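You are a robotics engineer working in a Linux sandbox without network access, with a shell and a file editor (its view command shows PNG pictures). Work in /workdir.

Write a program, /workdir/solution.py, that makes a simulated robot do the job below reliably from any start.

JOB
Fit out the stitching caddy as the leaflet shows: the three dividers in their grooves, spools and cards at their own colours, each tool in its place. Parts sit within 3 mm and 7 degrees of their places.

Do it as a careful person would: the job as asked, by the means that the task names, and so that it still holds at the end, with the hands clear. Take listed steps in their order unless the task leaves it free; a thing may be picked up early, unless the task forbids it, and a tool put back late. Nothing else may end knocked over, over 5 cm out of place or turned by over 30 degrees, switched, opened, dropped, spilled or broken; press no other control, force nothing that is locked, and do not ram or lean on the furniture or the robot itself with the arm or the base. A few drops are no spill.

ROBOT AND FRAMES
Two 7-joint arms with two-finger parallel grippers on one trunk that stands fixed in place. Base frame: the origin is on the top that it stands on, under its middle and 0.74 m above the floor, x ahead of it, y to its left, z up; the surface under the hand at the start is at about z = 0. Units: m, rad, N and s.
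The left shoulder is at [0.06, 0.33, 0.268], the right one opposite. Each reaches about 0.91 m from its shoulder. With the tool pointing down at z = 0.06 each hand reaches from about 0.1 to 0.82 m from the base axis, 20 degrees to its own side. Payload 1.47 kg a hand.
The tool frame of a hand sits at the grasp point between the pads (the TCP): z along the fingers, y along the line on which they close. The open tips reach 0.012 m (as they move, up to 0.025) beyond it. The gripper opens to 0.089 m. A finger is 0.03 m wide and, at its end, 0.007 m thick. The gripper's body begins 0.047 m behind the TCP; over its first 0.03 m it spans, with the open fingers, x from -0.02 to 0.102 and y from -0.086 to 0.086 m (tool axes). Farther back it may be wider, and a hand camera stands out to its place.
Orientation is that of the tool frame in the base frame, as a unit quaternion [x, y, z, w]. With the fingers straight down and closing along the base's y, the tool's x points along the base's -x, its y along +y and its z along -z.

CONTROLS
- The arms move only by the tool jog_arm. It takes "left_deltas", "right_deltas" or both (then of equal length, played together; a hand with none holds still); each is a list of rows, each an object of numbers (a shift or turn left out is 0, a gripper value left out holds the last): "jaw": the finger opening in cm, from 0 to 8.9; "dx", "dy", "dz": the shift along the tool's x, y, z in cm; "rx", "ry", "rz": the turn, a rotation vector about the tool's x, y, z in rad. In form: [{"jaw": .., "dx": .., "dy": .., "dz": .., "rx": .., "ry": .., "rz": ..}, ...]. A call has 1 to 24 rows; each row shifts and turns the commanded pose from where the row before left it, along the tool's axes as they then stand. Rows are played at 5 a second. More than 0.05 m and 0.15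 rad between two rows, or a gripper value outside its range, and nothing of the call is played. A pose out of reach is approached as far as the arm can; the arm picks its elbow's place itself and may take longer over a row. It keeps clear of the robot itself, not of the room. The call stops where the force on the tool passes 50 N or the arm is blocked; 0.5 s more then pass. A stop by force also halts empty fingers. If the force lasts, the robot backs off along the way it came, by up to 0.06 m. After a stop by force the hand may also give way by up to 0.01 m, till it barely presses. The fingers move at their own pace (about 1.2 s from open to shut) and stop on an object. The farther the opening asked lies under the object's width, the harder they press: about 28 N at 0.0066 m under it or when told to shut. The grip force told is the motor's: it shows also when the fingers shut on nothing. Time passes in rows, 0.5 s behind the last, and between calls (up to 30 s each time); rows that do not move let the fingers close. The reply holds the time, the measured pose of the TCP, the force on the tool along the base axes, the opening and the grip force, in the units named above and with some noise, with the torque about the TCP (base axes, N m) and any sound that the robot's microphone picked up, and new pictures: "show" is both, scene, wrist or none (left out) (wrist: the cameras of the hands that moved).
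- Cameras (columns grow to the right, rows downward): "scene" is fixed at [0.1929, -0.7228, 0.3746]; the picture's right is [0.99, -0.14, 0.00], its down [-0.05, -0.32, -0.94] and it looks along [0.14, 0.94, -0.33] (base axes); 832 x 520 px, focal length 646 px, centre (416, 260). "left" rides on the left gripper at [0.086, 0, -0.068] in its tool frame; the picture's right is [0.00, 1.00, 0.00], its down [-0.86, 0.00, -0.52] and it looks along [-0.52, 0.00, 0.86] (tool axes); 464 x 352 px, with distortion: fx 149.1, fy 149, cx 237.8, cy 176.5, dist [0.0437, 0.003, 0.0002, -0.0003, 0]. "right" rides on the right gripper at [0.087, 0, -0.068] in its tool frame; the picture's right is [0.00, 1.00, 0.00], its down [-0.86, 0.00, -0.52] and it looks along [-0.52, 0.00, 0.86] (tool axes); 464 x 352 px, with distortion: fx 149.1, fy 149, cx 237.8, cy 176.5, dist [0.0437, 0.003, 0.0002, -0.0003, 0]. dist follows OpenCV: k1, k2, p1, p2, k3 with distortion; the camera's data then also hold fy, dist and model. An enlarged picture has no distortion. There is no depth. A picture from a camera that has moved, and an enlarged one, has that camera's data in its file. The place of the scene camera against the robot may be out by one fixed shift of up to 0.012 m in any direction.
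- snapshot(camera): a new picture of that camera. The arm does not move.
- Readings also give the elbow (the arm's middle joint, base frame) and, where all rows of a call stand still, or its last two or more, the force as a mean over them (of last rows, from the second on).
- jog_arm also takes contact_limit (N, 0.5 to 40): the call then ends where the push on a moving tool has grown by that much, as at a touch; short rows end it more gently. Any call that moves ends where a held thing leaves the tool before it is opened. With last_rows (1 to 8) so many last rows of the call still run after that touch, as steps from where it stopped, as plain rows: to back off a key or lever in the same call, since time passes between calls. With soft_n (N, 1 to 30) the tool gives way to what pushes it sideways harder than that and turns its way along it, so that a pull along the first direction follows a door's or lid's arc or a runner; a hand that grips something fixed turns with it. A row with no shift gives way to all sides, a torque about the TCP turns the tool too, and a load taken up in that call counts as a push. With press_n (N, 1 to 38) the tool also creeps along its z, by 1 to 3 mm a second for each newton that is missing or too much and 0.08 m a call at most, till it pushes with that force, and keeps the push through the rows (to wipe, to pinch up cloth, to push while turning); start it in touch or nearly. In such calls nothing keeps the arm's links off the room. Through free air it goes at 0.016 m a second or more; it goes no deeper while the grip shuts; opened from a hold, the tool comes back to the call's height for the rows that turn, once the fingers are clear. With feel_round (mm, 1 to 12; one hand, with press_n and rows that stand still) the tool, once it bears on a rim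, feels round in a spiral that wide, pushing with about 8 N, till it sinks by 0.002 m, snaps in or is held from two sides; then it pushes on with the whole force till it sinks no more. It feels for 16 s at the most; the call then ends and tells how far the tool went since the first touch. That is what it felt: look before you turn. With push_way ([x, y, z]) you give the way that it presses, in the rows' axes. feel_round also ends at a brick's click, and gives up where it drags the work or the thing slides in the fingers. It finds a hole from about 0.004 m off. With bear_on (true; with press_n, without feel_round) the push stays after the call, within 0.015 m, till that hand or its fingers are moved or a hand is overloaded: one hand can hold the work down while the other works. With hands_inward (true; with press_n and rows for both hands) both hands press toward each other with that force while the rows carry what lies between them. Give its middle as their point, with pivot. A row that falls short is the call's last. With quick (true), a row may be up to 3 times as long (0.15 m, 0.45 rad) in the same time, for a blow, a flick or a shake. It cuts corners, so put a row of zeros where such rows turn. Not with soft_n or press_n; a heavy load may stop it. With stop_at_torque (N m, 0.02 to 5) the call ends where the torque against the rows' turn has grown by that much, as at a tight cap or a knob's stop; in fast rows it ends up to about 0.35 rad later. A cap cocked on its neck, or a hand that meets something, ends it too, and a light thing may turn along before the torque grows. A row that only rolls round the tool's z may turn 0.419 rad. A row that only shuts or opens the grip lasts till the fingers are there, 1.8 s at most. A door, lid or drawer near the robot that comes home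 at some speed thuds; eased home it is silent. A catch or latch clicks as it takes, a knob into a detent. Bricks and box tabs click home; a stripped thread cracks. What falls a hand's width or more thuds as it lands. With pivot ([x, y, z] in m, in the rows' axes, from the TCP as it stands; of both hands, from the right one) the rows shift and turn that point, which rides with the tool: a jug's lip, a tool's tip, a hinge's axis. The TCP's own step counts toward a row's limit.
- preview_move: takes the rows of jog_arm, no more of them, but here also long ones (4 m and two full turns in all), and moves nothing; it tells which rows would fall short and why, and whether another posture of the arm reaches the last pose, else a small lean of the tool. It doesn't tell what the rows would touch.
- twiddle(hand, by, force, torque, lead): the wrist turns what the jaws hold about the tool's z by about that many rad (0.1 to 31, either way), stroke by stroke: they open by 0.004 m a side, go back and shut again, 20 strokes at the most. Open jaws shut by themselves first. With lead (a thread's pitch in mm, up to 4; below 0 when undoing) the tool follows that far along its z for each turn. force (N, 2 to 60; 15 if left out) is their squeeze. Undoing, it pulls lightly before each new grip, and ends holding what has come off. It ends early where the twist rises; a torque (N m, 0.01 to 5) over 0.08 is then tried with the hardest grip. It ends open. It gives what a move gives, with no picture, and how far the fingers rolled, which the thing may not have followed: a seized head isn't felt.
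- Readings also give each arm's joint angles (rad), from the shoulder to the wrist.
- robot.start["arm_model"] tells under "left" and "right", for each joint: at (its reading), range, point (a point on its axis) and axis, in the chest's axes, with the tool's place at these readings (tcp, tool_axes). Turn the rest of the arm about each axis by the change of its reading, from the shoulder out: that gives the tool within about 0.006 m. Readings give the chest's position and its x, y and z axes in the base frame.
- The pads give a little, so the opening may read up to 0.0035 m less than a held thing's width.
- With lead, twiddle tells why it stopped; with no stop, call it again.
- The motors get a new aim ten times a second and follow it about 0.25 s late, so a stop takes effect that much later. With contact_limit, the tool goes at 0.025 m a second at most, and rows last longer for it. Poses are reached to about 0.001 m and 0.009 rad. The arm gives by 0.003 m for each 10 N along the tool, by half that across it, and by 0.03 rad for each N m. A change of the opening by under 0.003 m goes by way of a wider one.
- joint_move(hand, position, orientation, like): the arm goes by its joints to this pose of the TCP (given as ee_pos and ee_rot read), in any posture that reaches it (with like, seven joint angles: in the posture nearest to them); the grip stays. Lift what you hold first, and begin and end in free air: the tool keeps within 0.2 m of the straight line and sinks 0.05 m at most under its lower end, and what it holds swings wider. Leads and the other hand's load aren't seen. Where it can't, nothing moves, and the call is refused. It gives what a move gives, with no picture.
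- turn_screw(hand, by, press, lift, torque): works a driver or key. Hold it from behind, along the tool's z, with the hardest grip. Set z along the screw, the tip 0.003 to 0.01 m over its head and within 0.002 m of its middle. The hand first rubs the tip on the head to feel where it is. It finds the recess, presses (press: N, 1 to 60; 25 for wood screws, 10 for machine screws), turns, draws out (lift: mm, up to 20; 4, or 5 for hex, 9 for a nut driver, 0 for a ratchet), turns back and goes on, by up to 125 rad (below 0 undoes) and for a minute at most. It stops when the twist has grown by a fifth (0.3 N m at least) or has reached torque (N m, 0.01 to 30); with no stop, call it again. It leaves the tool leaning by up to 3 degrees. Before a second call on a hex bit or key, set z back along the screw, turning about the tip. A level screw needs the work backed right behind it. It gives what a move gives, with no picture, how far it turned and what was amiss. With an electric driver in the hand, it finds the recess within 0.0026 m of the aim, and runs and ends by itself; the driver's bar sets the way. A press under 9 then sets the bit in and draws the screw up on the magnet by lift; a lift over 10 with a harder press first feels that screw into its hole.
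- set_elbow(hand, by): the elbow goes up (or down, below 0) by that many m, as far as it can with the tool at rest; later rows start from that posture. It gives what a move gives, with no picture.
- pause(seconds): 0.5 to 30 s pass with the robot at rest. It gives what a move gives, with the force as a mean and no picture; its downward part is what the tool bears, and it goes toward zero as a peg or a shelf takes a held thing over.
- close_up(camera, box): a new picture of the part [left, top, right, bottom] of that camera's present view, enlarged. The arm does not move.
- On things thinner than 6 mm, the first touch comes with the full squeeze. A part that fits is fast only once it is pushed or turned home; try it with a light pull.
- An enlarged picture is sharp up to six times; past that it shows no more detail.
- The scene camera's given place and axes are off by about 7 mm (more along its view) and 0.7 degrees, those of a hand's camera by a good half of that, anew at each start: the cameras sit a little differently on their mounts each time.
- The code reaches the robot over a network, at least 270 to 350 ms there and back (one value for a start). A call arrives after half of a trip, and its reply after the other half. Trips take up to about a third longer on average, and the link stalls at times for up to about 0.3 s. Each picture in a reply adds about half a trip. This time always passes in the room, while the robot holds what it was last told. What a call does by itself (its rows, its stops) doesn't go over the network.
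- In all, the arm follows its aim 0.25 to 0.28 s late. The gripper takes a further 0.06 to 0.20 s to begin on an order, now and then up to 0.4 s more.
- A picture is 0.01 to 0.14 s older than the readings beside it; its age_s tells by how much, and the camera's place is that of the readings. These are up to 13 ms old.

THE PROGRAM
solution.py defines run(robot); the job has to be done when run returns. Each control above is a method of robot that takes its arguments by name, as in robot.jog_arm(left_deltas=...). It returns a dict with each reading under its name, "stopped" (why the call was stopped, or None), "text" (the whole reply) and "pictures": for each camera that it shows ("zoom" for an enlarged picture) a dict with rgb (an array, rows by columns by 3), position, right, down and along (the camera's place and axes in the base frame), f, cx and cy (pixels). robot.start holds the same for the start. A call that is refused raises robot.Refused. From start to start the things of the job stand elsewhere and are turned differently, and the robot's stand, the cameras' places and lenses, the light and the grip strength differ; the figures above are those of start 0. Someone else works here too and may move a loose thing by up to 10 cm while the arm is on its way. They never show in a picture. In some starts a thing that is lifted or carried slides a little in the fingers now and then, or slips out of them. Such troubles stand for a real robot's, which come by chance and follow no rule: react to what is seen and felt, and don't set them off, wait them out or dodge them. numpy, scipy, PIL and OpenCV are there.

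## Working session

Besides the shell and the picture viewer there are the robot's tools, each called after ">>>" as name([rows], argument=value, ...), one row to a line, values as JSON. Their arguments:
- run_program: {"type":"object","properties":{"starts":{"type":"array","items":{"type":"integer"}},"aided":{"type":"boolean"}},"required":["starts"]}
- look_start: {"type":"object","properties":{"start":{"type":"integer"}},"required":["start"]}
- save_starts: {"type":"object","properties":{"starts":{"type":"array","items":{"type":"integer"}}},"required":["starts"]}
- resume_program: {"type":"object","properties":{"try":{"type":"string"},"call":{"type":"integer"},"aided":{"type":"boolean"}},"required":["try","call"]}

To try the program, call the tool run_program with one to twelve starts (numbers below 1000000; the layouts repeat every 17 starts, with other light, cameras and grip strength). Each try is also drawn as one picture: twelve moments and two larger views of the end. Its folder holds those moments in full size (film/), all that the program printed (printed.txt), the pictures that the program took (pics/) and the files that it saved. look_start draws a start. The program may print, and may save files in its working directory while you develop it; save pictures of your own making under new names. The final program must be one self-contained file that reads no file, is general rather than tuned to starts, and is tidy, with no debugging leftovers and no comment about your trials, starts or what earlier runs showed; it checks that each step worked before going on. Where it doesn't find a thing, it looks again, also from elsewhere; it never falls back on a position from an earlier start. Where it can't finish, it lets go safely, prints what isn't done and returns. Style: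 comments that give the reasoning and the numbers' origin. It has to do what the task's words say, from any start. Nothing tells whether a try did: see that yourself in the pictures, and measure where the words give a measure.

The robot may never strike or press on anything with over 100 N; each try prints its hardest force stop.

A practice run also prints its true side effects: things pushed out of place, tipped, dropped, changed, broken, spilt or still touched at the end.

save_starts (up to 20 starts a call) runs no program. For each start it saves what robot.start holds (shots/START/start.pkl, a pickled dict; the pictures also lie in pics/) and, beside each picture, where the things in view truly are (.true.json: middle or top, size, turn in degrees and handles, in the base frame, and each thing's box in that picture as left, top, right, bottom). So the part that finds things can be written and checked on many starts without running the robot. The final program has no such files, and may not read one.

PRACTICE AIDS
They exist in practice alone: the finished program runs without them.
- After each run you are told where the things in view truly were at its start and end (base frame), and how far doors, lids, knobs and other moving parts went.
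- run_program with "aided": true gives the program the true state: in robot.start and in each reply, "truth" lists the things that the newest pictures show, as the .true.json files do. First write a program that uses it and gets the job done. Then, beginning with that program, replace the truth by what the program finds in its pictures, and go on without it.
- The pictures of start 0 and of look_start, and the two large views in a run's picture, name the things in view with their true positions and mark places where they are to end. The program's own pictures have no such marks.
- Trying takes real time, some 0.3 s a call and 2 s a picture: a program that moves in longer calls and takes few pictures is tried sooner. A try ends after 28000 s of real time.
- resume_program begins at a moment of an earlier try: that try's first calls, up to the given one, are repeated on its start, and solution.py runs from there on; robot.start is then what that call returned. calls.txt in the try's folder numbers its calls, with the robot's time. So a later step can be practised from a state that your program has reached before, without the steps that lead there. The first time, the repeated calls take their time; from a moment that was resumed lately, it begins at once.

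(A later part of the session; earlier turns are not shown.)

```bash
cd /workdir; cat src/60_hand.py src/75_grips.py
```

```text
# ---------------------------------------------------------------------------
# An arm with its gripper and camera.
# ---------------------------------------------------------------------------

class Setback(Exception):
    """A step did not come out as it should."""


class Impasse(Setback):
    """To try again at once would not help."""


DOWN = np.diag([1.0, -1.0, -1.0])


def pointing_down(position, heading, lean=0.0):
    """A tool pose. heading is the side that the camera is on; a lean above 0 raises the camera."""
    return pose(position, turn(UP * heading) @ DOWN @ turn([0, lean, 0]))


def heading_of(tool):
    _, _, z, w = Rotation.from_matrix(tool[:3, :3] @ DOWN).as_quat()
    return 2 * math.atan2(z, w)


def backed(tool, distance):
    return tool @ pose((0, 0, -distance))


def at_height(tool, height):
    return shifted(tool, UP * max(height - tool[2, 3], 0))


def between(a, b, share):
    return pose(a[:3, 3] + share * (b[:3, 3] - a[:3, 3]), a[:3, :3] @ turn(share * rotation_of(inverse(a) @ b)))


def in_steps(poses, step, turn_step):
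    """The way through these poses in short steps, without the first pose."""
    steps = []
    for a, b in zip(poses, poses[1:]):
        count = math.ceil(max(*np.divide(gap(a, b), (step, turn_step)), 1e-3))
        steps += [between(a, b, (k + 1) / count) for k in range(count)]
    return steps


def gap(a, b):
    """The distance and the angle between two poses."""
    return np.linalg.norm(a[:3, 3] - b[:3, 3]), np.linalg.norm(rotation_of(inverse(a) @ b))


class Hand:
    def __init__(self, robot, side):
        self.robot, self.side = robot, side
        self.sign = 1 if side == "left" else -1
        self.shoulder = np.array([0.06, 0.33 * self.sign])
        self.lens = robot.start["pictures"][side]
        self.camera = Body(where=np.eye(4))    # how the camera sits off its told place
        self.reading = robot.start
        self.trim = np.eye(4)                  # from the tool's reading to its pose by the camera's place
        self.aim = self.tool_reading           # the commanded pose, from which the next row counts
        self.arrived, self.parked = True, False
        self.part = self.grip = None           # what it holds, and by which grip
        self.in_hand = None                    # that part's pose in the tool frame

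    # -- readings

    def read(self, name):
        return self.reading[f"{self.side}_{name}"]

    @property
    def tool_reading(self):
        return pose(self.read("ee_pos"), Rotation.from_quat(self.read("ee_rot")).as_matrix())

    @property
    def tool(self):
        return self.tool_reading @ self.trim

    def note(self, reply, aim):
        """After a long move the arm may rest 5 mm off its commanded pose. After a stop, or where
        it fell short, the pose that it has reached is the commanded one."""
        self.reading, self.parked = reply, False
        slack = 0.002 if "out of reach" in reply["text"] else 0.007
        self.arrived = not reply["stopped"] and np.less(gap(aim, self.tool_reading), (slack, 0.04)).all()
        self.aim = aim if self.arrived else self.tool_reading
        if self.part:
            self.part.pose = self.tool @ self.in_hand
            if "left the tool" in (reply["stopped"] or "") or self.read("opening") < 0.4 * self.grip.width:
                self.part.lost, self.part = True, None
                raise Setback("it slipped out of the fingers")

    # -- ways

    def polar(self, tool):
        """Bearing and distance from the shoulder, and the heading against that bearing. The last
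        wrist joint follows that heading and cannot pass half a turn."""
        offset = tool[:2, 3] - self.shoulder
        bearing = math.atan2(offset[1], offset[0])
        return np.array([bearing, np.linalg.norm(offset), wrap(heading_of(tool) - bearing)])

    def route(self, start, end):
        """Poses from start to end round the shoulder, so that the arm need not fold or unwind."""
        a, b = self.polar(start), self.polar(end)
        unturned = [upright(0, 0, -heading_of(tool)) @ tool for tool in (start, end)]
        count = min(5, 1 + int(max(abs(b[0] - a[0]) / 0.35, abs(b[2] - a[2]) / 1.2)))
        poses = []
        for share in np.arange(1, count + 1) / count:
            bearing, distance, heading = a + share * (b - a)
            step = upright(0, 0, bearing + heading) @ between(*unturned, share)
            step[:2, 3] = self.shoulder + distance * np.array([math.cos(bearing), math.sin(bearing)])
            poses.append(step)
        return poses

    def strain(self, tool):
        """How awkward a tool pose is for this arm. The wrist, 0.25 m behind the TCP, can be
        from 0.2 m (the elbow fully folded) to 0.71 m from the shoulder's axis. Fingers, wrist
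        and camera may be refused within 0.21 m of the other shoulder's axis."""
        _, distance, heading = self.polar(backed(tool, 0.25))
        outermost = carry(tool, [(0, 0, 0), (0, 0, -0.25), (0.1, 0, -0.08)])
        room = np.linalg.norm(outermost[:, :2] - self.shoulder * (1, -1), axis=1).min()
        if not 0.205 < distance < 0.715 or abs(heading) > 2.8 or room < 0.15:
            return math.inf
        excess = np.maximum([(0.28 - distance) / 0.08, (distance - 0.55) / 0.12, (0.26 - room) / 0.05], 0)
        return excess @ excess + (heading / 2.4) ** 4

    def steps(self, poses, step, turn_step):
        """The way through these tool poses in short steps, as the readings will tell them."""
        return in_steps([self.aim] + [tool @ inverse(self.trim) for tool in poses], step, turn_step)

    def rows(self, steps, **extra):
        changes = [inverse(a) @ b for a, b in zip([self.aim] + steps, steps)]
        numbers = [map(float, [*(change[:3, 3] * 100), *rotation_of(change)]) for change in changes]
        return {f"{self.side}_deltas": [dict(zip(("dx", "dy", "dz", "rx", "ry", "rz"), row), **extra)
                                        for row in numbers]}

    def reaches(self, poses):
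        try:
            reply = self.robot.preview_move(**self.rows(self.steps(poses, 2.0, 3.0)))
        except self.robot.Refused:
            return False
        return "fall short" not in reply["text"]

    # -- moves

    def jog(self, steps, **options):
        self.note(self.robot.jog_arm(**self.rows(steps), **options), steps[-1])
        return self.arrived

    def move(self, *poses, touch=None, step=0.003):
        """Go through these poses; False if the arm did not get there. With touch (N), slowly and
        by feel. Two rows at rest end each call, so that the readings are those of a settled arm."""
        if touch:
            steps, options = self.steps(poses, step, 0.03), {"contact_limit": touch}
        else:
            steps, options = self.steps(poses, *((0.02, 0.09) if self.part else (0.04, 0.14))), {}
        return all(self.jog(call + call[-1:] * 2, **options) for call in batches(steps, 22))

    def press_through(self, poses, force):
        """Go through these poses while the tool creeps down with this force."""
        down = -self.tool[2, :3]
        self.jog([tool @ inverse(self.trim) for tool in poses], press_n=force, push_way=down.tolist())
        self.aim = self.tool_reading

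    def swing(self, tool):
        """Go by the joints, high over the table, into the plain posture with the elbow up."""
        bearing, _, heading = self.polar(tool)
        target = tool @ inverse(self.trim)
        try:
            self.note(self.robot.joint_move(
                hand=self.side, position=target[:3, 3].tolist(),
                orientation=Rotation.from_matrix(target[:3, :3]).as_quat().tolist(),
                like=[float(-self.sign * bearing), -0.3, 0.0, 2.2, 0.0, 1.1, float(self.sign * heading)]), target)
        except self.robot.Refused:
            return False
        return not self.reading["stopped"]

    def rise(self, height):
        for _ in range(2):    # the first move after a slip is stopped at once
            if self.tool[2, 3] < height - 0.004:
                self.move(at_height(self.tool, height))

    def station(self, bearing, distance, height):
        spot = self.shoulder + distance * np.array([math.cos(bearing), math.sin(bearing)])
        return pointing_down((*spot, height), bearing)

    def park(self):
        if not self.parked:
            self.rise(0.22)
            self.parked = self.swing(self.station(self.sign * 0.95, 0.33, 0.33))

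    def set_jaw(self, opening):
        jaw = float(np.clip(opening, 0, WIDE_OPEN) * 100)
        self.note(self.robot.jog_arm(**self.rows([self.aim], jaw=jaw)), self.aim)

    def close_on(self, part, grip):
        """Take hold of a part that stands between the open fingers; False if it is not there."""
        self.set_jaw(grip.width - 0.012)    # so far under its width the fingers press with their full force
        if not max(0.5 * grip.width, grip.width - 0.005) < self.read("opening") < grip.width + 0.002:
            self.set_jaw(grip.width + grip.gap)
            return False
        # The pads centre and square the part; along them it stays as it stood.
        offset = inverse(self.tool) @ part.pose @ grip.tool
        self.in_hand = nudge([offset[0, 3], 0, offset[2, 3], 0, rotation_of(offset)[1], 0]) @ inverse(grip.tool)
        self.part, self.grip = part, grip
        return True

    def release(self, gap):
        """The opening pads can fling a light part along, so at first they only just let go of it."""
        self.part = None
        self.set_jaw(self.grip.width + 0.001)
        self.set_jaw(self.grip.width + gap)

    # -- pictures

    def zoom(self, box):
        picture = self.robot.close_up(camera=self.side, box=[int(round(b)) for b in box])["pictures"]["zoom"]
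        view = View(picture, self.camera)
        tool = view.told @ inverse(CAMERA_SEAT)
        view.fingers = Body(gripper_shape(round(self.read("opening") / MM), False), tool)
        self.trim = inverse(self.tool_reading) @ tool
        if self.part:
            self.part.pose = tool @ self.in_hand
        return view

    def look(self, points):
        """An enlarged picture that takes in these points, as far as the camera sees them."""
        lens = self.lens
        size = np.array(lens["rgb"].shape[1::-1])
        local = carry(inverse(self.tool @ CAMERA_SEAT @ self.camera.pose), points)
        flat = local[:, :2] / np.maximum(local[:, 2:], 0.02)
        square = (flat ** 2).sum(1, keepdims=True)
        pixels = flat * (1 + lens["dist"][0] * square + lens["dist"][1] * square ** 2) * lens["f"]
        pixels = np.clip(pixels + (lens["cx"], lens["cy"]), 0, size)
        # Past six times an enlargement shows no more.
        half = size / 2 * np.clip((np.ptp(pixels, axis=0) / size).max(), 1 / 6, 0.8)
        middle = np.clip((pixels.min(0) + pixels.max(0)) / 2, half, size - half)
        return self.zoom([*(middle - half), *(middle + half)])

    def look_all_round(self):
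        """Four pictures that cover the view down to the palm."""
        return [self.zoom([x, y, x + 200, y + 152]) for x in (38, 238) for y in (0, 140)]


def box_round(centre, half):
    return centre + np.array(list(itertools.product(SIDES, repeat=3))) * half


# ---------------------------------------------------------------------------
# Ways to hold a part.
# ---------------------------------------------------------------------------

BITE = 0.008          # the pads reach this far past the point at which they hold
JAW_TO_TAKE = 0.011   # opening beyond a part's width on the way in
JAW_TO_LEAVE = 0.007  # when letting go in the caddy, and to take a part where room is short

# tool: the tool's pose in the part's frame. The pads close on width, from width + gap.
Grip = collections.namedtuple("Grip", "tool width gap cost")


def grips_at(tool, width, bites, cost):
    """The grips with the fingertips this far past a point, with the usual opening and a narrower one."""
    return [Grip(backed(tool, tip_depth(width) - bite), width, gap, cost + 200 * (BITE - bite) + narrow)
            for bite in bites for gap, narrow in ((JAW_TO_TAKE, 0), (JAW_TO_LEAVE, 1.5))]


def top_grips(part):
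    """The grips with which a part can be set into the caddy: from above, leaning a little if need be."""
    grips = []
    for lean, along in itertools.product((0, -0.3, 0.3, -0.55, 0.55), (0, -0.022, 0.022)):
        if along == 0 or part.shape.size > 0.1:
            # A leaning finger's corner would reach down to a card's floss.
            hold = part.hold + (0.015 * abs(math.sin(lean)) if part.period else 0)
            grips += grips_at(pointing_down((along, 0, hold), 0, lean), part.width, [BITE], 70 * abs(along))
    return grips


def side_grips(part, leans=np.arange(-8, 8) * math.pi / 8):
    """Grips round the waist of a turned part. A turn of the hand about the line of the pads then
    stands the part up. The shallow ones keep a finger's corner off the table."""
    return [grip for lean in leans
            for grip in grips_at(pointing_down(part.shape.middle, 0, lean), part.width, (BITE, 0.003, 0, -0.002), 0)]


def edge_grips(part):
    """Grips that come at the face of a flat part and close on two of its edges: a card's
    sides, or the top and the foot of a divider near its end."""
    half = part.shape.corners[:, 0].max()
    if part.reversible:
        width, places = 2 * half, [((0, 0, z), UP) for z in (0.023, 0.008)]
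    else:
        width, places = 0.028, [((s * (half - inset), 0, 0.014), (1, 0, 0)) for s in SIDES for inset in (0.017, 0.03)]
    grips = []
    for (point, x), way, lean in itertools.product(places, SIDES, (0, -0.3, 0.3)):
        x, z = way * np.array(x), np.array([0, 1, 0])
        tool = pose(point, np.stack([x, np.cross(z, x), z], 1) @ turn([0, lean, 0]))
        grips += grips_at(tool, width, (0.004, 0.002, 0.0013, 0.0005, -0.002) if lean else (0.004, 0.002, 0.0013, 0.0005), 3 * abs(lean))
    return grips
```

```bash
cd /workdir; cat src/70_scene.py
```

```text
# ---------------------------------------------------------------------------
# What is where, and where there is room for a hand.
# ---------------------------------------------------------------------------

# Where the hands look down from, as (hand, x, y, heading): from the front first, and if
# something is still missing, from the other side and farther out.
SURVEYS = [
    [("right", 0.39, -0.25, 0), ("left", 0.39, 0.25, 0), ("left", 0.39, 0.5, 0), ("right", 0.39, 0.0, 0)],
    [("left", 0.3, 0.68, 2.6), ("right", 0.3, -0.1, 2.6), ("right", 0.3, -0.68, -2.6), ("left", 0.3, 0.1, -2.6)],
    [("left", 0.3, 0.62, 0.3), ("right", 0.3, 0.05, 0.6), ("right", 0.3, -0.5, -0.3), ("left", 0.3, 0.1, -0.6)],
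]
SURVEY_HEIGHT = 0.31
FARTHEST_VIEW = 0.48  # the leaflets lean back from about this far ahead


class Scene:
    def __init__(self, robot):
        self.hands = {side: Hand(robot, side) for side in ("left", "right")}
        self.caddy = Thing("caddy", caddy_shape(), "purple", 2 * math.pi)
        self.divider_rack = Thing("divider rack", rack_shape(321, 68, 8.8, "birch"), "birch", math.pi)
        self.card_rack = Thing("card rack", rack_shape(124, 72, 10, "pine"), "pine", math.pi)
        # The post between the arms: its foot and bracket, and the pole above them.
        self.post = Thing("post", Shape().box((-65, 58), (-46, 46), (0, 125), "black")
                          .box((-40, 0), (-20, 20), (125, 450), "black"), None, 0)
        self.post.pose, self.post.lost = np.eye(4), False
        self.parts = parts_in_order()
        self.free_air = np.zeros((100, 200, 30), bool)    # in cubes of 1 cm

    def known(self, *but):
        things = [self.caddy, self.divider_rack, self.card_rack, self.post, *self.parts]
        return [thing for thing in things if not thing.lost and thing not in but]

    def other(self, hand):
        return self.hands["right" if hand.side == "left" else "left"]

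    def seat(self, part):
        return self.caddy.pose @ part.seat

    def update_seated(self):
        for part in self.parts:
            if part.seated:
                part.pose = self.seat(part)

    # -- going to look

    def get_ready(self, hand, towards):
        """Bring a hand over that side of the table, with the other one out of the way."""
        self.other(hand).park()
        hand.rise(0.2)
        if not hand.part:
            hand.swing(hand.station(np.clip(hand.polar(towards)[0], -1.3, 1.3), 0.36, 0.26))

    def circle(self, hand, centre):
        """Take a hand to places round a point, from which its camera looks at it aslant."""
        self.get_ready(hand, pose(centre))
        bearing = hand.polar(pose(centre))[0]
        for side, height in ((-1.3, 0.18), (0, 0.2), (1.3, 0.18), (0.6, 0.28), (-0.6, 0.28)):
            tool = pointing_down((*centre[:2], height), bearing + side) @ pose((0.01, 0, 0))
            offset = tool[:2, 3] - hand.shoulder
            tool[:2, 3] = hand.shoulder + unit(offset) * np.clip(np.linalg.norm(offset), 0.23, 0.58)
            tool[0, 3] = min(tool[0, 3], FARTHEST_VIEW)
            way = hand.route(hand.tool, tool)
            if self.crowding(way, WIDE_OPEN, hand.part).max() < math.inf and hand.reaches(way) and hand.move(*way):
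                yield

    def views_of(self, centre, half=None):
        """Pictures of a point from three sides: of a box of that half size, or of all in view."""
        hands = sorted(self.hands.values(), key=lambda hand: hand.polar(pose(centre))[1])
        views = []
        for hand in [hand for hand in hands if hand.part] or hands:
            for _ in itertools.islice(self.circle(hand, centre), 3):
                if not hand.part and hand.read("opening") < WIDE_OPEN - 0.003:
                    hand.set_jaw(WIDE_OPEN)
                views += hand.look_all_round() if half is None else [hand.look(box_round(centre, half))]
            if len(views) > 1:
                break
        return views

    def survey(self, stations):
        views = []
        for hand in self.hands.values():
            hand.rise(0.25)
            if not hand.part:
                hand.set_jaw(WIDE_OPEN)
        for side, x, y, heading in stations:
            hand, tool = self.hands[side], pointing_down((x, y, SURVEY_HEIGHT), heading)
            if gap(self.other(hand).tool, tool)[0] < 0.3:
                self.other(hand).park()
            if hand.swing(tool):
                views += hand.look_all_round()
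        return views

    # -- the first look

    def within_reach(self, spots):
        near_caddy = self.caddy.lost or np.linalg.norm(spots - self.caddy.pose[:2, 3], axis=1) < 0.55
        return (spots[:, 0] > -0.04) & (spots[:, 0] < 0.66) & near_caddy

    def locate(self, thing, views, least):
        """Find a thing that stands on the table. With less than this merit, its pose is only a hint."""
        poses, others = standing_poses(views, thing, self.within_reach), self.known(thing, self.post)
        if found := max(likeliest(views, thing, poses, others, 4), key=merit_of, default=None):
            found = assess(views, thing, found.pose, doubts_of(thing, found.pose, 0.004), others, tries=4)
            thing.pose, thing.lost = found.pose, found.merit < least
        return not thing.lost

    def take_stock(self):
        """Find the caddy, set the cameras right on it, and find all else."""
        views = []
        for stations in SURVEYS:
            views += self.survey(stations)
            for hand in self.hands.values():
                hand.camera.table = table_tone([view for view in views if view.camera is hand.camera] or views)
            if self.locate(self.caddy, views, 0.06):
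                break
        else:
            raise Impasse("the caddy is nowhere to be seen")
        for hand in sorted(self.hands.values(), key=lambda hand: hand.polar(self.caddy.pose)[1]):
            self.calibrate(hand, views)
        self.locate(self.card_rack, views, 0.3)
        if self.locate(self.divider_rack, views, 0.3):
            self.locate_dividers(views)
        for part in self.parts:
            if part.key != "oak":
                self.locate(part, views, 0.12)
            part.home = part.pose
        self.map_free_air(views)

    def locate_dividers(self, views):
        """Oak on birch shows no colour difference to speak of, so the dividers are looked for in
        the rack's slots: two short ones along one side, the long one along the other."""
        rack = self.divider_rack
        dividers = [part for part in self.parts if part.key == "oak"]
        views = [view for view in views if view.project(rack.cloud)[1].any()]
        trials = []
        for way_round in (0, math.pi):
            for part, slot in zip(dividers, ((-0.083, -0.023), (0.083, -0.023), (0, 0.023))):
                part.pose = rack.pose @ upright(0, 0, way_round) @ upright(*slot)
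            share = fit(views, dividers, {part: doubts_of(part, part.pose, MM) for part in dividers}, (1.5, 1), [rack])
            trials.append((share, [part.pose for part in dividers]))
        for part, where in zip(dividers, max(trials, key=lambda trial: trial[0])[1]):
            part.pose, part.lost = where, False

    def calibrate(self, hand, survey):
        """Find how a camera sits on its mount: the caddy has to stand in one and the same place
        from whichever side the hand looks at it."""
        caddy = self.caddy
        views, seen = [], []
        for _ in self.circle(hand, caddy.middle):
            view = hand.look(carry(caddy.pose, caddy.shape.corners))
            trial = Body(caddy.shape, caddy.pose)
            if lock_on([view], trial, (0.007, 0.007, 0.007, 0.012, 0.012, 0.03), tries=12) > 0.72:
                views.append(view)
                seen.append(inverse(view.pose) @ trial.pose)
            if len(views) == 3:
                break

        def misfit(x):
            corners = carry(caddy.pose @ upright(*x[6:]), caddy.shape.corners[:8])
            gaps = [carry(view.told @ nudge(x[:6]) @ where, caddy.shape.corners[:8]) - corners
                    for view, where in zip(views, seen)]
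            return np.concatenate([np.ravel(gaps), 0.03 * x])

        x = least_squares(misfit, np.zeros(9)).x
        hand.camera.pose, caddy.pose = nudge(x[:6]), caddy.pose @ upright(*x[6:])
        # Views from one spot cannot tell a turn of the camera from one of the caddy; the survey's can.
        views += [view for view in survey if view.camera is hand.camera and view.project(caddy.middle)[1]]
        doubts = {caddy: doubts_of(caddy, caddy.pose, 0.003), hand.camera: [0.005] * 3 + [0.01] * 3}
        return fit(views, [caddy], doubts, (3, 2, 1.5, 1, 1, 0.7))

    # -- seeing things in their places

    def see_caddy(self, views, doubt):
        """Fit the caddy to these pictures; False if it is not there."""
        caddy, before = self.caddy, self.caddy.pose
        caddy.lost = lock_on(views, caddy, doubts_of(caddy, before, doubt), self.known(caddy)) < 0.55
        if caddy.lost:
            caddy.pose = before
        self.update_seated()
        return not caddy.lost

    def views_of_caddy(self):
        return self.views_of(self.caddy.middle, np.ptp(self.caddy.cloud, axis=0) / 2 + 0.01)

    def in_place(self, part):
        """The job allows 3 mm and 7 degrees. A card that leans by more than 3 degrees sinks on
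        till it lies against its slot, at just over 7."""
        seat = self.seat(part)
        angle = min(gap(seat, part.pose @ spin)[1] if part.period else tilt_of(part.pose @ spin) for spin in part.alike)
        return (math.dist(part.middle, carry(seat, part.shape.middle)) < 0.003
                and math.degrees(angle) < (4 if part.period else 7))

    def in_holder(self, part, views, where):
        """What these pictures make of the guess that a part stands in a slot or on a peg at this pose.
        A card may lean to either side of its slot."""
        leans = (0, -0.11, 0.11) if part.period and part.reversible else (0,)
        return max((assess(views, part, where @ nudge([0, 0, 0, lean, 0, 0]), part.snug, self.known(part), tries=3)
                    for lean in leans), key=share_of)

    def sits(self, part, views):
        """Whether these pictures show a part in its place."""
        found = self.in_holder(part, views, self.seat(part))
        part.pose = found.pose
        part.seated = found.share > 0.62 and self.in_place(part)
        part.lost = not part.seated
        return part.seated

    # -- looking for what has fallen or was moved

    def find_caddy(self):
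        """Look closely where the caddy stood, and then wherever a survey shows it."""
        surveys = iter(SURVEYS)
        while not self.see_caddy(self.views_of_caddy(), 0.008):
            if not any(self.locate(self.caddy, self.survey(stations), 0.04) for stations in surveys):
                raise Impasse("the caddy is nowhere to be seen")
            self.update_seated()

    def find_again(self, part):
        """Look round where a part was last seen, then into the caddy, and then all over the table."""
        centres = [thing.middle for thing in (part, self.caddy) if thing.pose is not None]
        looks = itertools.chain(map(self.views_of, centres), map(self.survey, SURVEYS))
        if not any(self.pin_down(part, views) for views in looks):
            raise Impasse("it is nowhere to be seen")

    def findings(self, part, views, allowed):
        """Where these pictures may show a part, the likeliest first."""
        if not views:
            return []
        others = self.known(part, self.post)
        for view in views:
            view.expect(others)
        poses = np.vstack([fallen_poses(views, part, allowed, Relief(others)), standing_poses(views, part, allowed)])
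        found = likeliest(views, part, poses, others, 6)
        # It may have dropped into its place, or back into the slot that it came from.
        # Against a holder of its own colour, only its edges show.
        for where in (self.seat(part), part.home):
            if where is not None and allowed(where[None, :2, 3])[0]:
                merit, share, where = self.in_holder(part, views, where)
                found.append(Finding(max(merit, 0.35 * (share - 0.5)), share, where))
        return sorted(found, key=merit_of, reverse=True)

    def pin_down(self, part, views):
        """Go to the likeliest spots in these pictures, till a close look shows the part."""
        reach, tried = part.shape.size / 2 + 0.015, []
        for rough in self.findings(part, views, self.within_reach):
            centre = carry(rough.pose, part.shape.middle)
            if rough.merit > 0.03 and len(tried) < 3 and all(math.dist(centre, spot) > 0.03 for spot in tried):
                tried.append(centre)
                close = self.views_of(centre, (reach, reach, 0.02))
                for found in self.findings(part, close, lambda spots: np.linalg.norm(spots - centre[:2], axis=1) < reach):
                    if found.merit > 0.06 and found.share + found.merit > 0.75:
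                        part.pose, part.lost = found.pose, False
                        return True
        return False

    # -- room

    AIR_CORNER = np.array([-0.2, -1.0, 0.002])

    def map_free_air(self, views):
        """Air is free where some sight runs on through it to the bare table or to a known thing."""
        points = self.AIR_CORNER + np.moveaxis(np.indices(self.free_air.shape), 0, -1) * 0.01
        for view in views:
            mask = (view.likeness("table") > 0.35).astype(np.uint8)
            for thing in self.known(self.post):
                pixels = view.project(carry(thing.pose, thing.shape.corners))[0]
                cv2.fillConvexPoly(mask, cv2.convexHull(pixels.round().astype(np.int32)), 1)
            mask = cv2.morphologyEx(mask, cv2.MORPH_CLOSE, np.ones((7, 7), np.uint8)) * view.depth > 0
            pixels, inside = view.project(points)
            self.free_air[inside] |= mask[tuple(pixels[inside].astype(int).T[::-1])]

    def unseen(self, points):
        """Which points were not seen to be in free air: the leaflets and the things of other jobs
        may be there."""
        cubes = np.clip(np.round((points - self.AIR_CORNER) / 0.01), 0, np.subtract(self.free_air.shape, 1))
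        return ~self.free_air[tuple(np.moveaxis(cubes.astype(int), -1, 0))]

    def crowding(self, tools, opening, part):
        """For each tool pose at a part: 0 with room to spare, more where it is tight, and
        infinity where the hand would touch something else."""
        gripper = gripper_shape(round(opening / MM))
        cloud = np.vstack([thing.cloud for thing in self.known(part)])
        costs = []
        for tool in tools:
            corners = carry(tool, gripper.corners)
            low, high = corners.min(0), corners.max(0)
            near = cloud[((cloud > low - 0.008) & (cloud < high + 0.008)).all(1)]
            room = gripper.distance(carry(inverse(tool), near)).min() if len(near) else math.inf
            costs.append(4 * max(1 - room / 0.008, 0) ** 2 if room > 1.5 * MM and low[2] > MM else math.inf)
        probes = gripper.corners[gripper.corners[:, 2] > -0.12]
        return costs + 0.25 * self.unseen(np.array([carry(tool, probes) for tool in tools])).sum(1)

    def free_places(self, part, tilts):
        """Poses for a part over the bare table, at a few roomy spots within the reach of both hands.
        They lie 5 mm high: it does no harm if a leaning finger lands a little before the part."""
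        rests = [part.resting(tilt, 0.005) for tilt in tilts]
        grid = np.array([(x, self.caddy.pose[1, 3] + y, 0.002)
                         for x in np.arange(0.05, 0.6, 0.01) for y in np.arange(-0.5, 0.5, 0.01)])
        taken = cKDTree(np.vstack([grid[self.unseen(grid)]] + [thing.cloud for thing in self.known(part)])[:, :2])
        room = taken.query(grid[:, :2])[0]
        awkward = sum(np.minimum(np.abs(np.linalg.norm(grid[:, :2] - hand.shoulder, axis=1) - 0.45) / 0.25, 1) ** 2
                      for hand in self.hands.values())
        merit = np.minimum(room, 0.08) / 0.02 - awkward
        places = []
        for _ in range(5):
            spot = grid[merit.argmax()]
            merit[np.linalg.norm(grid - spot, axis=1) < 0.08] = -np.inf
            for rest, yaw in itertools.product(rests, np.arange(12) * math.pi / 6):
                centred = shifted(rest, -carry(rest, part.shape.middle) * (1, 1, 0))
                where = upright(*spot[:2], yaw) @ centred
                if taken.query(carry(where, part.shape.cloud[::8])[:, :2])[0].min() > 0.015:
                    places.append(where)
        return places
```

```bash
cd /workdir; cat src/80_job.py
```

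```text
# ---------------------------------------------------------------------------
# The job: part by part, take it, carry it over, set it in, and check it.
# ---------------------------------------------------------------------------

TRAVEL = 0.135        # with the TCP this high the fingertips pass 25 mm over the fitted caddy
CLEARANCE = 0.014     # a carried part passes this high over other things
HOVER = 0.003         # a part is lined up with its foot this far over its holder
STEEPEST = 1.1        # the farthest that the tool may lean from straight down (rad)

# The part stands at start, which is its pose or one that looks alike; place is a tool pose.
Plan = collections.namedtuple("Plan", "cost hand grip start place")


class Job:
    def __init__(self, robot):
        self.scene = Scene(robot)
        self.chance = np.random.default_rng(0)
        self.unrest = 0       # after setbacks, chance has this much say in the choice of hand and grip

    # -- planning

    def ends(self, part, grip, wheres, gap):
        """For each hand: the poses of a part among these at which it can have that grip, as
        (cost, pose), the easiest first."""
        hands = self.scene.hands.values()
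        wheres = [where for where in wheres if (where @ grip.tool)[2, 2] < -math.cos(STEEPEST)]
        tools = [where @ grip.tool for where in wheres]
        costs = self.scene.crowding(tools, grip.width + gap, part) if tools else []
        result = {hand: [] for hand in hands}
        for hand, (where, tool, cost) in itertools.product(hands, zip(wheres, tools, costs)):
            if cost < math.inf and hand.strain(tool) < math.inf:
                result[hand].append((cost + hand.strain(tool) + 2 * (math.pi - tilt_of(tool)), where))
        return {hand: sorted(ends, key=lambda end: end[0]) for hand, ends in result.items()}

    def plans(self, part, grips, targets, hands=None):
        """The ways to take a part with one of these grips and bring it into one of these poses."""
        starts, result = [part.pose @ turned for turned in part.alike], []
        for grip in sorted(grips, key=lambda grip: grip.cost):
            if grip.cost > min((plan.cost for plan in result), default=math.inf) + 1:
                break
            picks = self.ends(part, grip, starts, grip.gap)
            places = self.ends(part, grip, targets, JAW_TO_LEAVE) if any(picks.values()) else picks
            for hand in hands or picks:
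                whim = self.chance.uniform(0, self.unrest)
                for (pick_cost, start), (place_cost, end) in itertools.product(picks[hand][:6], places[hand][:4]):
                    turning = abs(hand.polar(start @ grip.tool)[2] - hand.polar(end @ grip.tool)[2])
                    cost = grip.cost + pick_cost + place_cost + 0.1 * turning + whim
                    result.append(Plan(cost, hand, grip, start, end @ grip.tool))
        return result

    def first_in_reach(self, part, plans):
        """The easiest plan whose way the arm can really go."""
        plans = sorted(plans, key=lambda plan: plan.cost)
        for hand in dict.fromkeys(plan.hand for plan in plans):
            self.scene.get_ready(hand, part.pose)
            refused = []
            for plan in plans:
                pick = plan.start @ plan.grip.tool
                if plan.hand is not hand or len(refused) > 15 or any(
                        np.less(gap(tool, bad), (0.01, 0.2)).all() for tool in (pick, plan.place) for bad in refused):
                    continue
                over_pick, over_place = at_height(pick, TRAVEL + 0.02), at_height(plan.place, TRAVEL + 0.02)
                way = hand.route(hand.tool, over_pick) + [pick]
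                if not hand.reaches(way):
                    refused.append(pick)
                elif not hand.reaches(way + [over_pick] + hand.route(over_pick, over_place) + [plan.place]):
                    refused.append(plan.place)
                else:
                    return plan
        return None

    def seats(self, part):
        return [self.scene.seat(part) @ turned for turned in part.alike]

    def meeting(self, part, giver):
        """The poses in which a flat part is handed over: in the air between the arms, its top
        leaning by 45 degrees to the hand that takes it."""
        where = pose((0.33, 0, 0.18), turn([giver.sign * math.pi / 4, 0, 0]))
        return [where @ upright(0, 0, yaw) for yaw in (0, math.pi)]

    def handy_places(self, part, tilt, grips, hands):
        """Free places for a part that is tipped by this angle, where one of these hands can take
        it again with one of these grips."""
        places = self.scene.free_places(part, [tilt])
        if tilt:    # to lay it down again where it lies would gain nothing
            places = [where for where in places if math.dist(carry(where, part.shape.middle), part.middle) > 0.05]
        ends = [end for grip in grips for hand, ends in self.ends(part, grip, places, grip.gap).items()
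                if hand in hands for end in ends]
        easy = {id(where): where for cost, where in ends if cost < min(end[0] for end in ends) + 1.5}
        return [where @ upright(0, 0, yaw) for where in easy.values() for yaw in (0, math.pi)]

    def options(self, part):
        """Plans, and what to do at their end, from the shortest way to the longest: straight to the
        part's place; from hand to hand; upright on to the table, to be taken anew; or at least out
        into the open, lying as one of those ways needs it."""
        scene, tops, seats = self.scene, top_grips(part), self.seats(part)
        yield self.plans(part, tops, seats), self.set_in
        setters = [hand for hand, ends in self.ends(part, tops[0], seats, JAW_TO_LEAVE).items() if ends]
        if part.period:
            grips, givers = edge_grips(part), [scene.other(hand) for hand in setters]
            yield [plan for giver in givers
                   for plan in self.plans(part, grips, self.meeting(part, giver), [giver])], self.hand_over
            lying = -math.pi / 2, [grip for grip in grips if grip.cost < 1], givers
        else:
            grips = side_grips(part)
            lying = math.pi / 2, side_grips(part, [math.pi / 3])[::2], scene.hands.values()
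        for rest in ((0, tops[:1], setters), lying):
            yield self.plans(part, tops + grips, self.handy_places(part, *rest)), self.set_down

    def choose(self, part):
        for plans, finish in self.options(part):
            if plan := self.first_in_reach(part, plans):
                return plan, finish
        raise Impasse("no hand can take it where it is")

    def place_for(self, hand, targets):
        """The easiest tool pose in reach that brings the held part into one of these poses."""
        for _, where in self.ends(hand.part, hand.grip, targets, JAW_TO_LEAVE)[hand][:12]:
            place = where @ hand.grip.tool
            if hand.reaches(hand.route(hand.tool, at_height(place, TRAVEL + 0.02)) + [place]):
                return place
        raise Setback("the hand cannot bring it there")

    # -- taking

    def pick(self, hand, part, grip):
        hand.set_jaw(grip.width + grip.gap)
        # A hand's camera lies in the plane of a flat part that it takes, so it looks from aside first.
        asides = [at_height(part.pose @ grip.tool @ pose((0, y, -0.08)), TRAVEL) for y in (-0.05, 0.05, 0)]
        costs = self.scene.crowding(asides, grip.width + grip.gap, part) + (0, 0, 5)
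        ways = [hand.route(hand.tool, asides[k]) for k in np.argsort(costs + [hand.strain(tool) for tool in asides])]
        self.carefully(hand, *next(filter(hand.reaches, ways), ways[0]))
        views = [hand.look(box_round(part.middle, np.ptp(part.cloud, axis=0) / 2 + 0.015))]
        self.confirm(part, views)
        near = backed(part.pose @ grip.tool, self.depth_in(part, grip) + 0.012)
        self.carefully(hand, at_height(near, hand.tool[2, 3]))
        self.carefully(hand, near, touch=8)
        views.append(hand.look(box_round(part.middle, np.ptp(part.cloud, axis=0) / 2 + 0.01)))
        self.confirm(part, views)
        lean = math.atan2(part.pose[2, 1], part.pose[2, 2])
        if part.period and 0.05 < abs(lean) < 0.16:
            # Lifted as it leans, it would jam in its slot. The fingers come down square and right it.
            hand.set_jaw(grip.width + grip.gap + 2 * part.hold * abs(lean))
            part.pose = part.pose @ nudge([0, 0, 0, -lean, 0, 0])
        self.grasp(hand, part, grip)

    @staticmethod
    def depth_in(part, grip):
        """How far the fingers have to go back along the tool to be clear of the part."""
        points = carry(inverse(grip.tool), part.shape.cloud)
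        return tip_depth(grip.width) - points[np.abs(points[:, 0]) < 0.02, 2].min()

    def confirm(self, part, views):
        """Fit a part to all these pictures. The last one tells whether it is still there."""
        others = self.scene.known(part)
        lock_on(views, part, doubts_of(part, part.pose, 0.003), others)
        if edges_met(views[-1:], part, others) < 0.5:
            part.lost = True
            raise Setback("it is not where it was")

    def grasp(self, hand, part, grip):
        target, start = part.pose @ grip.tool, hand.tool
        hand.move(backed(target, -carry(inverse(target), start[:3, 3])[2]), target, touch=3)
        # A touch just before the end is the table, under a part that lies flat.
        if carry(inverse(target), hand.tool[:3, 3])[2] < -0.0025 or not hand.close_on(part, grip):
            hand.move(start)
            part.lost = True
            raise Setback("the fingers did not get hold of it")

    # -- carrying

    def carefully(self, hand, *poses, touch=None):
        if not hand.move(*poses, touch=touch):
            raise Setback("the hand did not get through")

    def carry_over(self, hand, place):
        """Lift the part and bring it over a place, just clear of all on the way: should it slip,
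        it does not fall far. Where the table was not seen, something 5 cm high may stand."""
        part, scene = hand.part, self.scene
        tools = np.array([hand.tool] + in_steps([hand.tool] + hand.route(hand.tool, place), 0.019, 0.085))
        load = np.vstack([carry(hand.in_hand, part.shape.cloud[::5]), gripper_shape(round(hand.grip.width / MM)).corners])
        swept = np.array([carry(tool, load) for tool in tools])
        relief = Relief(scene.known(part, scene.post), margin=0.016)
        ground = np.maximum(relief.at(relief.index(swept)), 0.05 * scene.unseen(swept * (1, 1, 0)))
        needed = maximum_filter(tools[:, 2, 3] + (ground - swept[..., 2]).max(1) + CLEARANCE, 3)
        # Once up and once down: it does not dip between two high things.
        heights = np.minimum(np.maximum.accumulate(needed), np.maximum.accumulate(needed[::-1])[::-1])
        # By feel till it is out of its slot, or off whatever it lay against.
        self.carefully(hand, shifted(hand.tool, UP * CLEARANCE), touch=12)
        self.carefully(hand, *map(at_height, tools, heights))

    def hand_over(self, giver, place):
        """Pass a flat part that is held by its edges to the other hand, which takes it by its top."""
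        part, taker = giver.part, self.scene.other(giver)
        grip = top_grips(part)[0]
        self.carry_over(giver, place)
        taker.swing(taker.station(0, 0.3, 0.3))
        part.pose = min((part.pose @ upright(0, 0, yaw) for yaw in (0, math.pi)),
                        key=lambda where: taker.strain(where @ grip.tool))
        self.pick(taker, part, grip._replace(gap=2 * grip.gap))
        giver.release(JAW_TO_TAKE)
        giver.move(backed(giver.tool, 0.1))
        giver.park()
        self.set_in(taker, self.place_for(taker, self.seats(part)))

    def set_down(self, hand, place):
        """Put the held part on the table and leave it to settle."""
        part = hand.part
        self.carry_over(hand, place)
        hand.move(shifted(place, -UP * 0.015), touch=3)
        self.let_go(hand, JAW_TO_TAKE)
        part.lost = True

    def let_go(self, hand, gap):
        depth = self.depth_in(hand.part, hand.grip)
        hand.release(gap)
        hand.move(backed(hand.tool, depth + 0.01), touch=4)
        hand.rise(TRAVEL)

    # -- setting in

    def see_in_hand(self, hand, views):
        """Fit the held part to these pictures. Seen edge on, a flat part fits in many poses, so it
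        is taken to be held as before, unless it fits clearly better where its weight may have
        drawn it down between the pads, or where a push on one end may have swung it about them."""
        part, others = hand.part, self.scene.known(hand.part)
        doubt = (0.7 * MM, 0.5 * MM, 0.7 * MM, 0.01, min(0.5 * MM / part.shape.size, 0.01), 0.01 * (part.period > 0))
        before, pads = part.pose, hand.tool @ pose((0, 0, tip_depth(hand.grip.width) - BITE / 2))
        share = lock_on(views, part, doubt, others, tries=2)
        if share < GOOD_FIT:
            changes = [pose(-UP * slide) for slide in np.arange(1.5, 14, 1.5) * MM]
            changes += [pads @ nudge([0, 0, 0, 0, s * swing, 0]) @ inverse(pads)
                        for swing in np.arange(1, 10) * 0.016 for s in SIDES]
            best = max((assess(views, part, change @ before, doubt, others) for change in changes), key=share_of)
            if best.share > share + 0.05:
                _, share, part.pose = best
        hand.in_hand = inverse(hand.tool) @ part.pose
        if share < 0.5:
            raise Setback("it is not in the fingers as it was")

    def sight(self, hand, doubt):
        """See the held part and the caddy in the same pictures, so that the camera's errors cancel.
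        False if the caddy is not there."""
        part, caddy = hand.part, self.scene.caddy
        seat = self.scene.seat(part)
        views = [hand.look(np.vstack([part.cloud, carry(seat, part.shape.cloud), box_round(seat[:3, 3], (0.04, 0.04, 0))]))]
        if part.shape.size > 0.1:
            views += [hand.look(box_round(carry(part.pose, [s * part.shape.size / 2, 0, 0.008]), 0.02)) for s in SIDES]
        if not self.scene.see_caddy(views, doubt):
            return False
        self.see_in_hand(hand, views)
        return True

    def goal(self, hand, lift, lean=(0, 0)):
        """The tool pose that puts the held part this far over its seat, with the least turn."""
        part = hand.part
        seat = self.scene.seat(part)
        spin = yaw_of(inverse(seat) @ part.pose)
        if part.period:
            spin = round(spin / part.period) * part.period
        return seat @ upright(0, 0, spin, lift) @ nudge([0, 0, 0, *lean, 0]) @ inverse(hand.in_hand)

    def miss(self, hand):
        """How far the held part's foot is off its seat: along, across, and up."""
        return (inverse(self.scene.seat(hand.part)) @ hand.part.pose)[:3, 3]

    def line_up(self, hand):
        """The arm comes to rest up to half a millimetre off its aim, which is all the play that
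        there is. Each slight lean about the part's foot brings it to rest anew."""
        part = hand.part
        for k in range(6):
            if np.linalg.norm(self.miss(hand)[:2] / part.play) < 0.6 + 0.08 * k:
                break
            lean = self.chance.uniform(-0.012, 0.012, 2) * (not part.period or (1, 0.3)) * (k > 0)
            hand.move(self.goal(hand, part.entry + HOVER, lean), touch=4)
        hand.aim = hand.tool_reading

    def wiggle(self, hand, reach):
        """Shift the part to and fro under a light push, till it drops over the rim that it stands
        on. The three beats differ, so that both ends of a divider pass over their grooves."""
        part, beat = hand.part, np.arange(1, 25) * math.pi / 12
        swing = reach / (part.shape.size / 2) if part.shape.size > 0.1 else 0
        hand.press_through([part.pose @ upright(reach * math.sin(4 * t), reach * math.sin(3 * t), swing * math.sin(2 * t))
                            @ inverse(hand.in_hand) for t in beat], 3)

    def push_home(self, hand):
        """Lower the part by feel. True once it stands on the floor of its place."""
        for reach in (0.0013, 0.0013, 0.0022, None):
            above_rim = self.miss(hand)[2] - hand.part.entry + 0.003
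            if above_rim < 0 or hand.move(shifted(hand.tool, -UP * above_rim), touch=3, step=0.001):
                hand.move(shifted(hand.tool, -UP * (self.miss(hand)[2] + 0.003)), touch=4, step=0.002)
            if self.miss(hand)[2] < 0.3 * hand.part.entry:
                return True
            if reach:
                self.wiggle(hand, reach)
        # The part may sit deeper in the fingers than it seemed: the picture decides.
        part, scene = hand.part, self.scene
        views = [hand.look(box_round(part.middle, part.shape.size / 2 + 0.02))]
        seated = Body(part.shape, self.goal(hand, 0) @ hand.in_hand)
        return scene.see_caddy(views, 0.002) and lock_on(
            views, seated, doubts_of(part, np.eye(4), MM), scene.known(part), tries=2) > GOOD_FIT

    def set_in(self, hand, place):
        part, scene = hand.part, self.scene
        self.carry_over(hand, place)
        for _ in range(4):
            if self.sight(hand, 0.003):
                hover = self.goal(hand, part.entry + HOVER)
                hand.move(at_height(hover, hand.tool[2, 3]), hover, touch=4)
            if scene.caddy.lost or not self.sight(hand, 0.001):
                scene.find_caddy()
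                self.carry_over(hand, self.place_for(hand, self.seats(part)))
                continue
            self.line_up(hand)
            if self.push_home(hand):
                self.let_go(hand, JAW_TO_LEAVE)
                return self.check(hand, part)
            hand.move(shifted(hand.tool, UP * (part.entry + 0.02 - self.miss(hand)[2])), touch=12)
        raise Setback("it does not go in")

    # -- checking

    def check(self, hand, part):
        """Look at the part just set in, from a little aside, so that a flat one shows its face."""
        scene = self.scene
        hand.move(min((hand.tool @ pose((0, s * 0.04, 0)) for s in SIDES), key=hand.strain))
        part.pose = scene.seat(part)
        views = [hand.look(np.vstack([part.cloud, box_round(part.pose[:3, 3], (0.04, 0.04, 0))]))]
        if not (scene.see_caddy(views, 0.002) and scene.sits(part, views)):
            part.lost = True
            raise Setback("it is not seen to sit in its place")

    def inspect(self):
        """Look the whole caddy over: a part may have been knocked or moved since it was set in."""
        scene = self.scene
        if not scene.see_caddy(views := scene.views_of_caddy(), 0.003):
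            scene.find_caddy()
            views = scene.views_of_caddy()
        for part in scene.parts:
            if part.seated:
                scene.sits(part, views)

    # -- the whole

    def advance(self, part):
        """Bring a part into its place, or at least to where that is easier."""
        scene = self.scene
        if scene.caddy.lost:
            scene.find_caddy()
        if part.lost:
            scene.find_again(part)
        part.seated = scene.in_place(part)
        if not part.seated:
            plan, finish = self.choose(part)
            part.pose = plan.start
            self.pick(plan.hand, part, plan.grip)
            finish(plan.hand, plan.place)

    def regroup(self):
        """After a setback: both hands empty and clear of the table."""
        for hand in self.scene.hands.values():
            try:
                if hand.part:
                    self.scene.other(hand).park()
                    places = self.scene.free_places(hand.part, (0, -math.pi / 2, math.pi / 2))
                    self.set_down(hand, self.place_for(hand, places))
            except Setback:
                if hand.part:
                    hand.part.lost = True
                    hand.move(shifted(hand.tool, -UP * hand.part.cloud[:, 2].min()), touch=3)
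                    self.let_go(hand, JAW_TO_TAKE)
            if hand.read("gripper_force") > 5:    # shut after a slip: a corner may still be pinched
                hand.release(JAW_TO_LEAVE)
            hand.rise(TRAVEL)

    def fit_in(self, part):
        for attempt in range(8):
            self.unrest = max(attempt - 2, 0) * 1.5
            try:
                self.advance(part)
            except Setback as setback:
                print(f"{part.name}: {setback}")
                self.regroup()
                if isinstance(setback, Impasse):
                    part.lost = True
                    return
            if part.seated:
                return

    def run(self):
        """The handle divider locks the short ones and is in the way of the hands, so it goes in
        only when all else has been seen in its place."""
        self.scene.take_stock()
        *others, handle = self.scene.parts
        for _ in range(5):
            due = [part for part in others if not part.seated] or [handle] * (not handle.seated)
            if not due:
                return
            for part in due:
                self.fit_in(part)
            self.inspect()

    def finish(self):
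        self.regroup()
        for hand in self.scene.hands.values():
            hand.park()
        left = [part.name for part in self.scene.parts if not part.seated]
        print("not done: " + ", ".join(left) if left else "all parts are in their places")


def run(robot):
    job = Job(robot)
    try:
        job.run()
    except Setback as setback:
        print(setback)
    job.finish()
```

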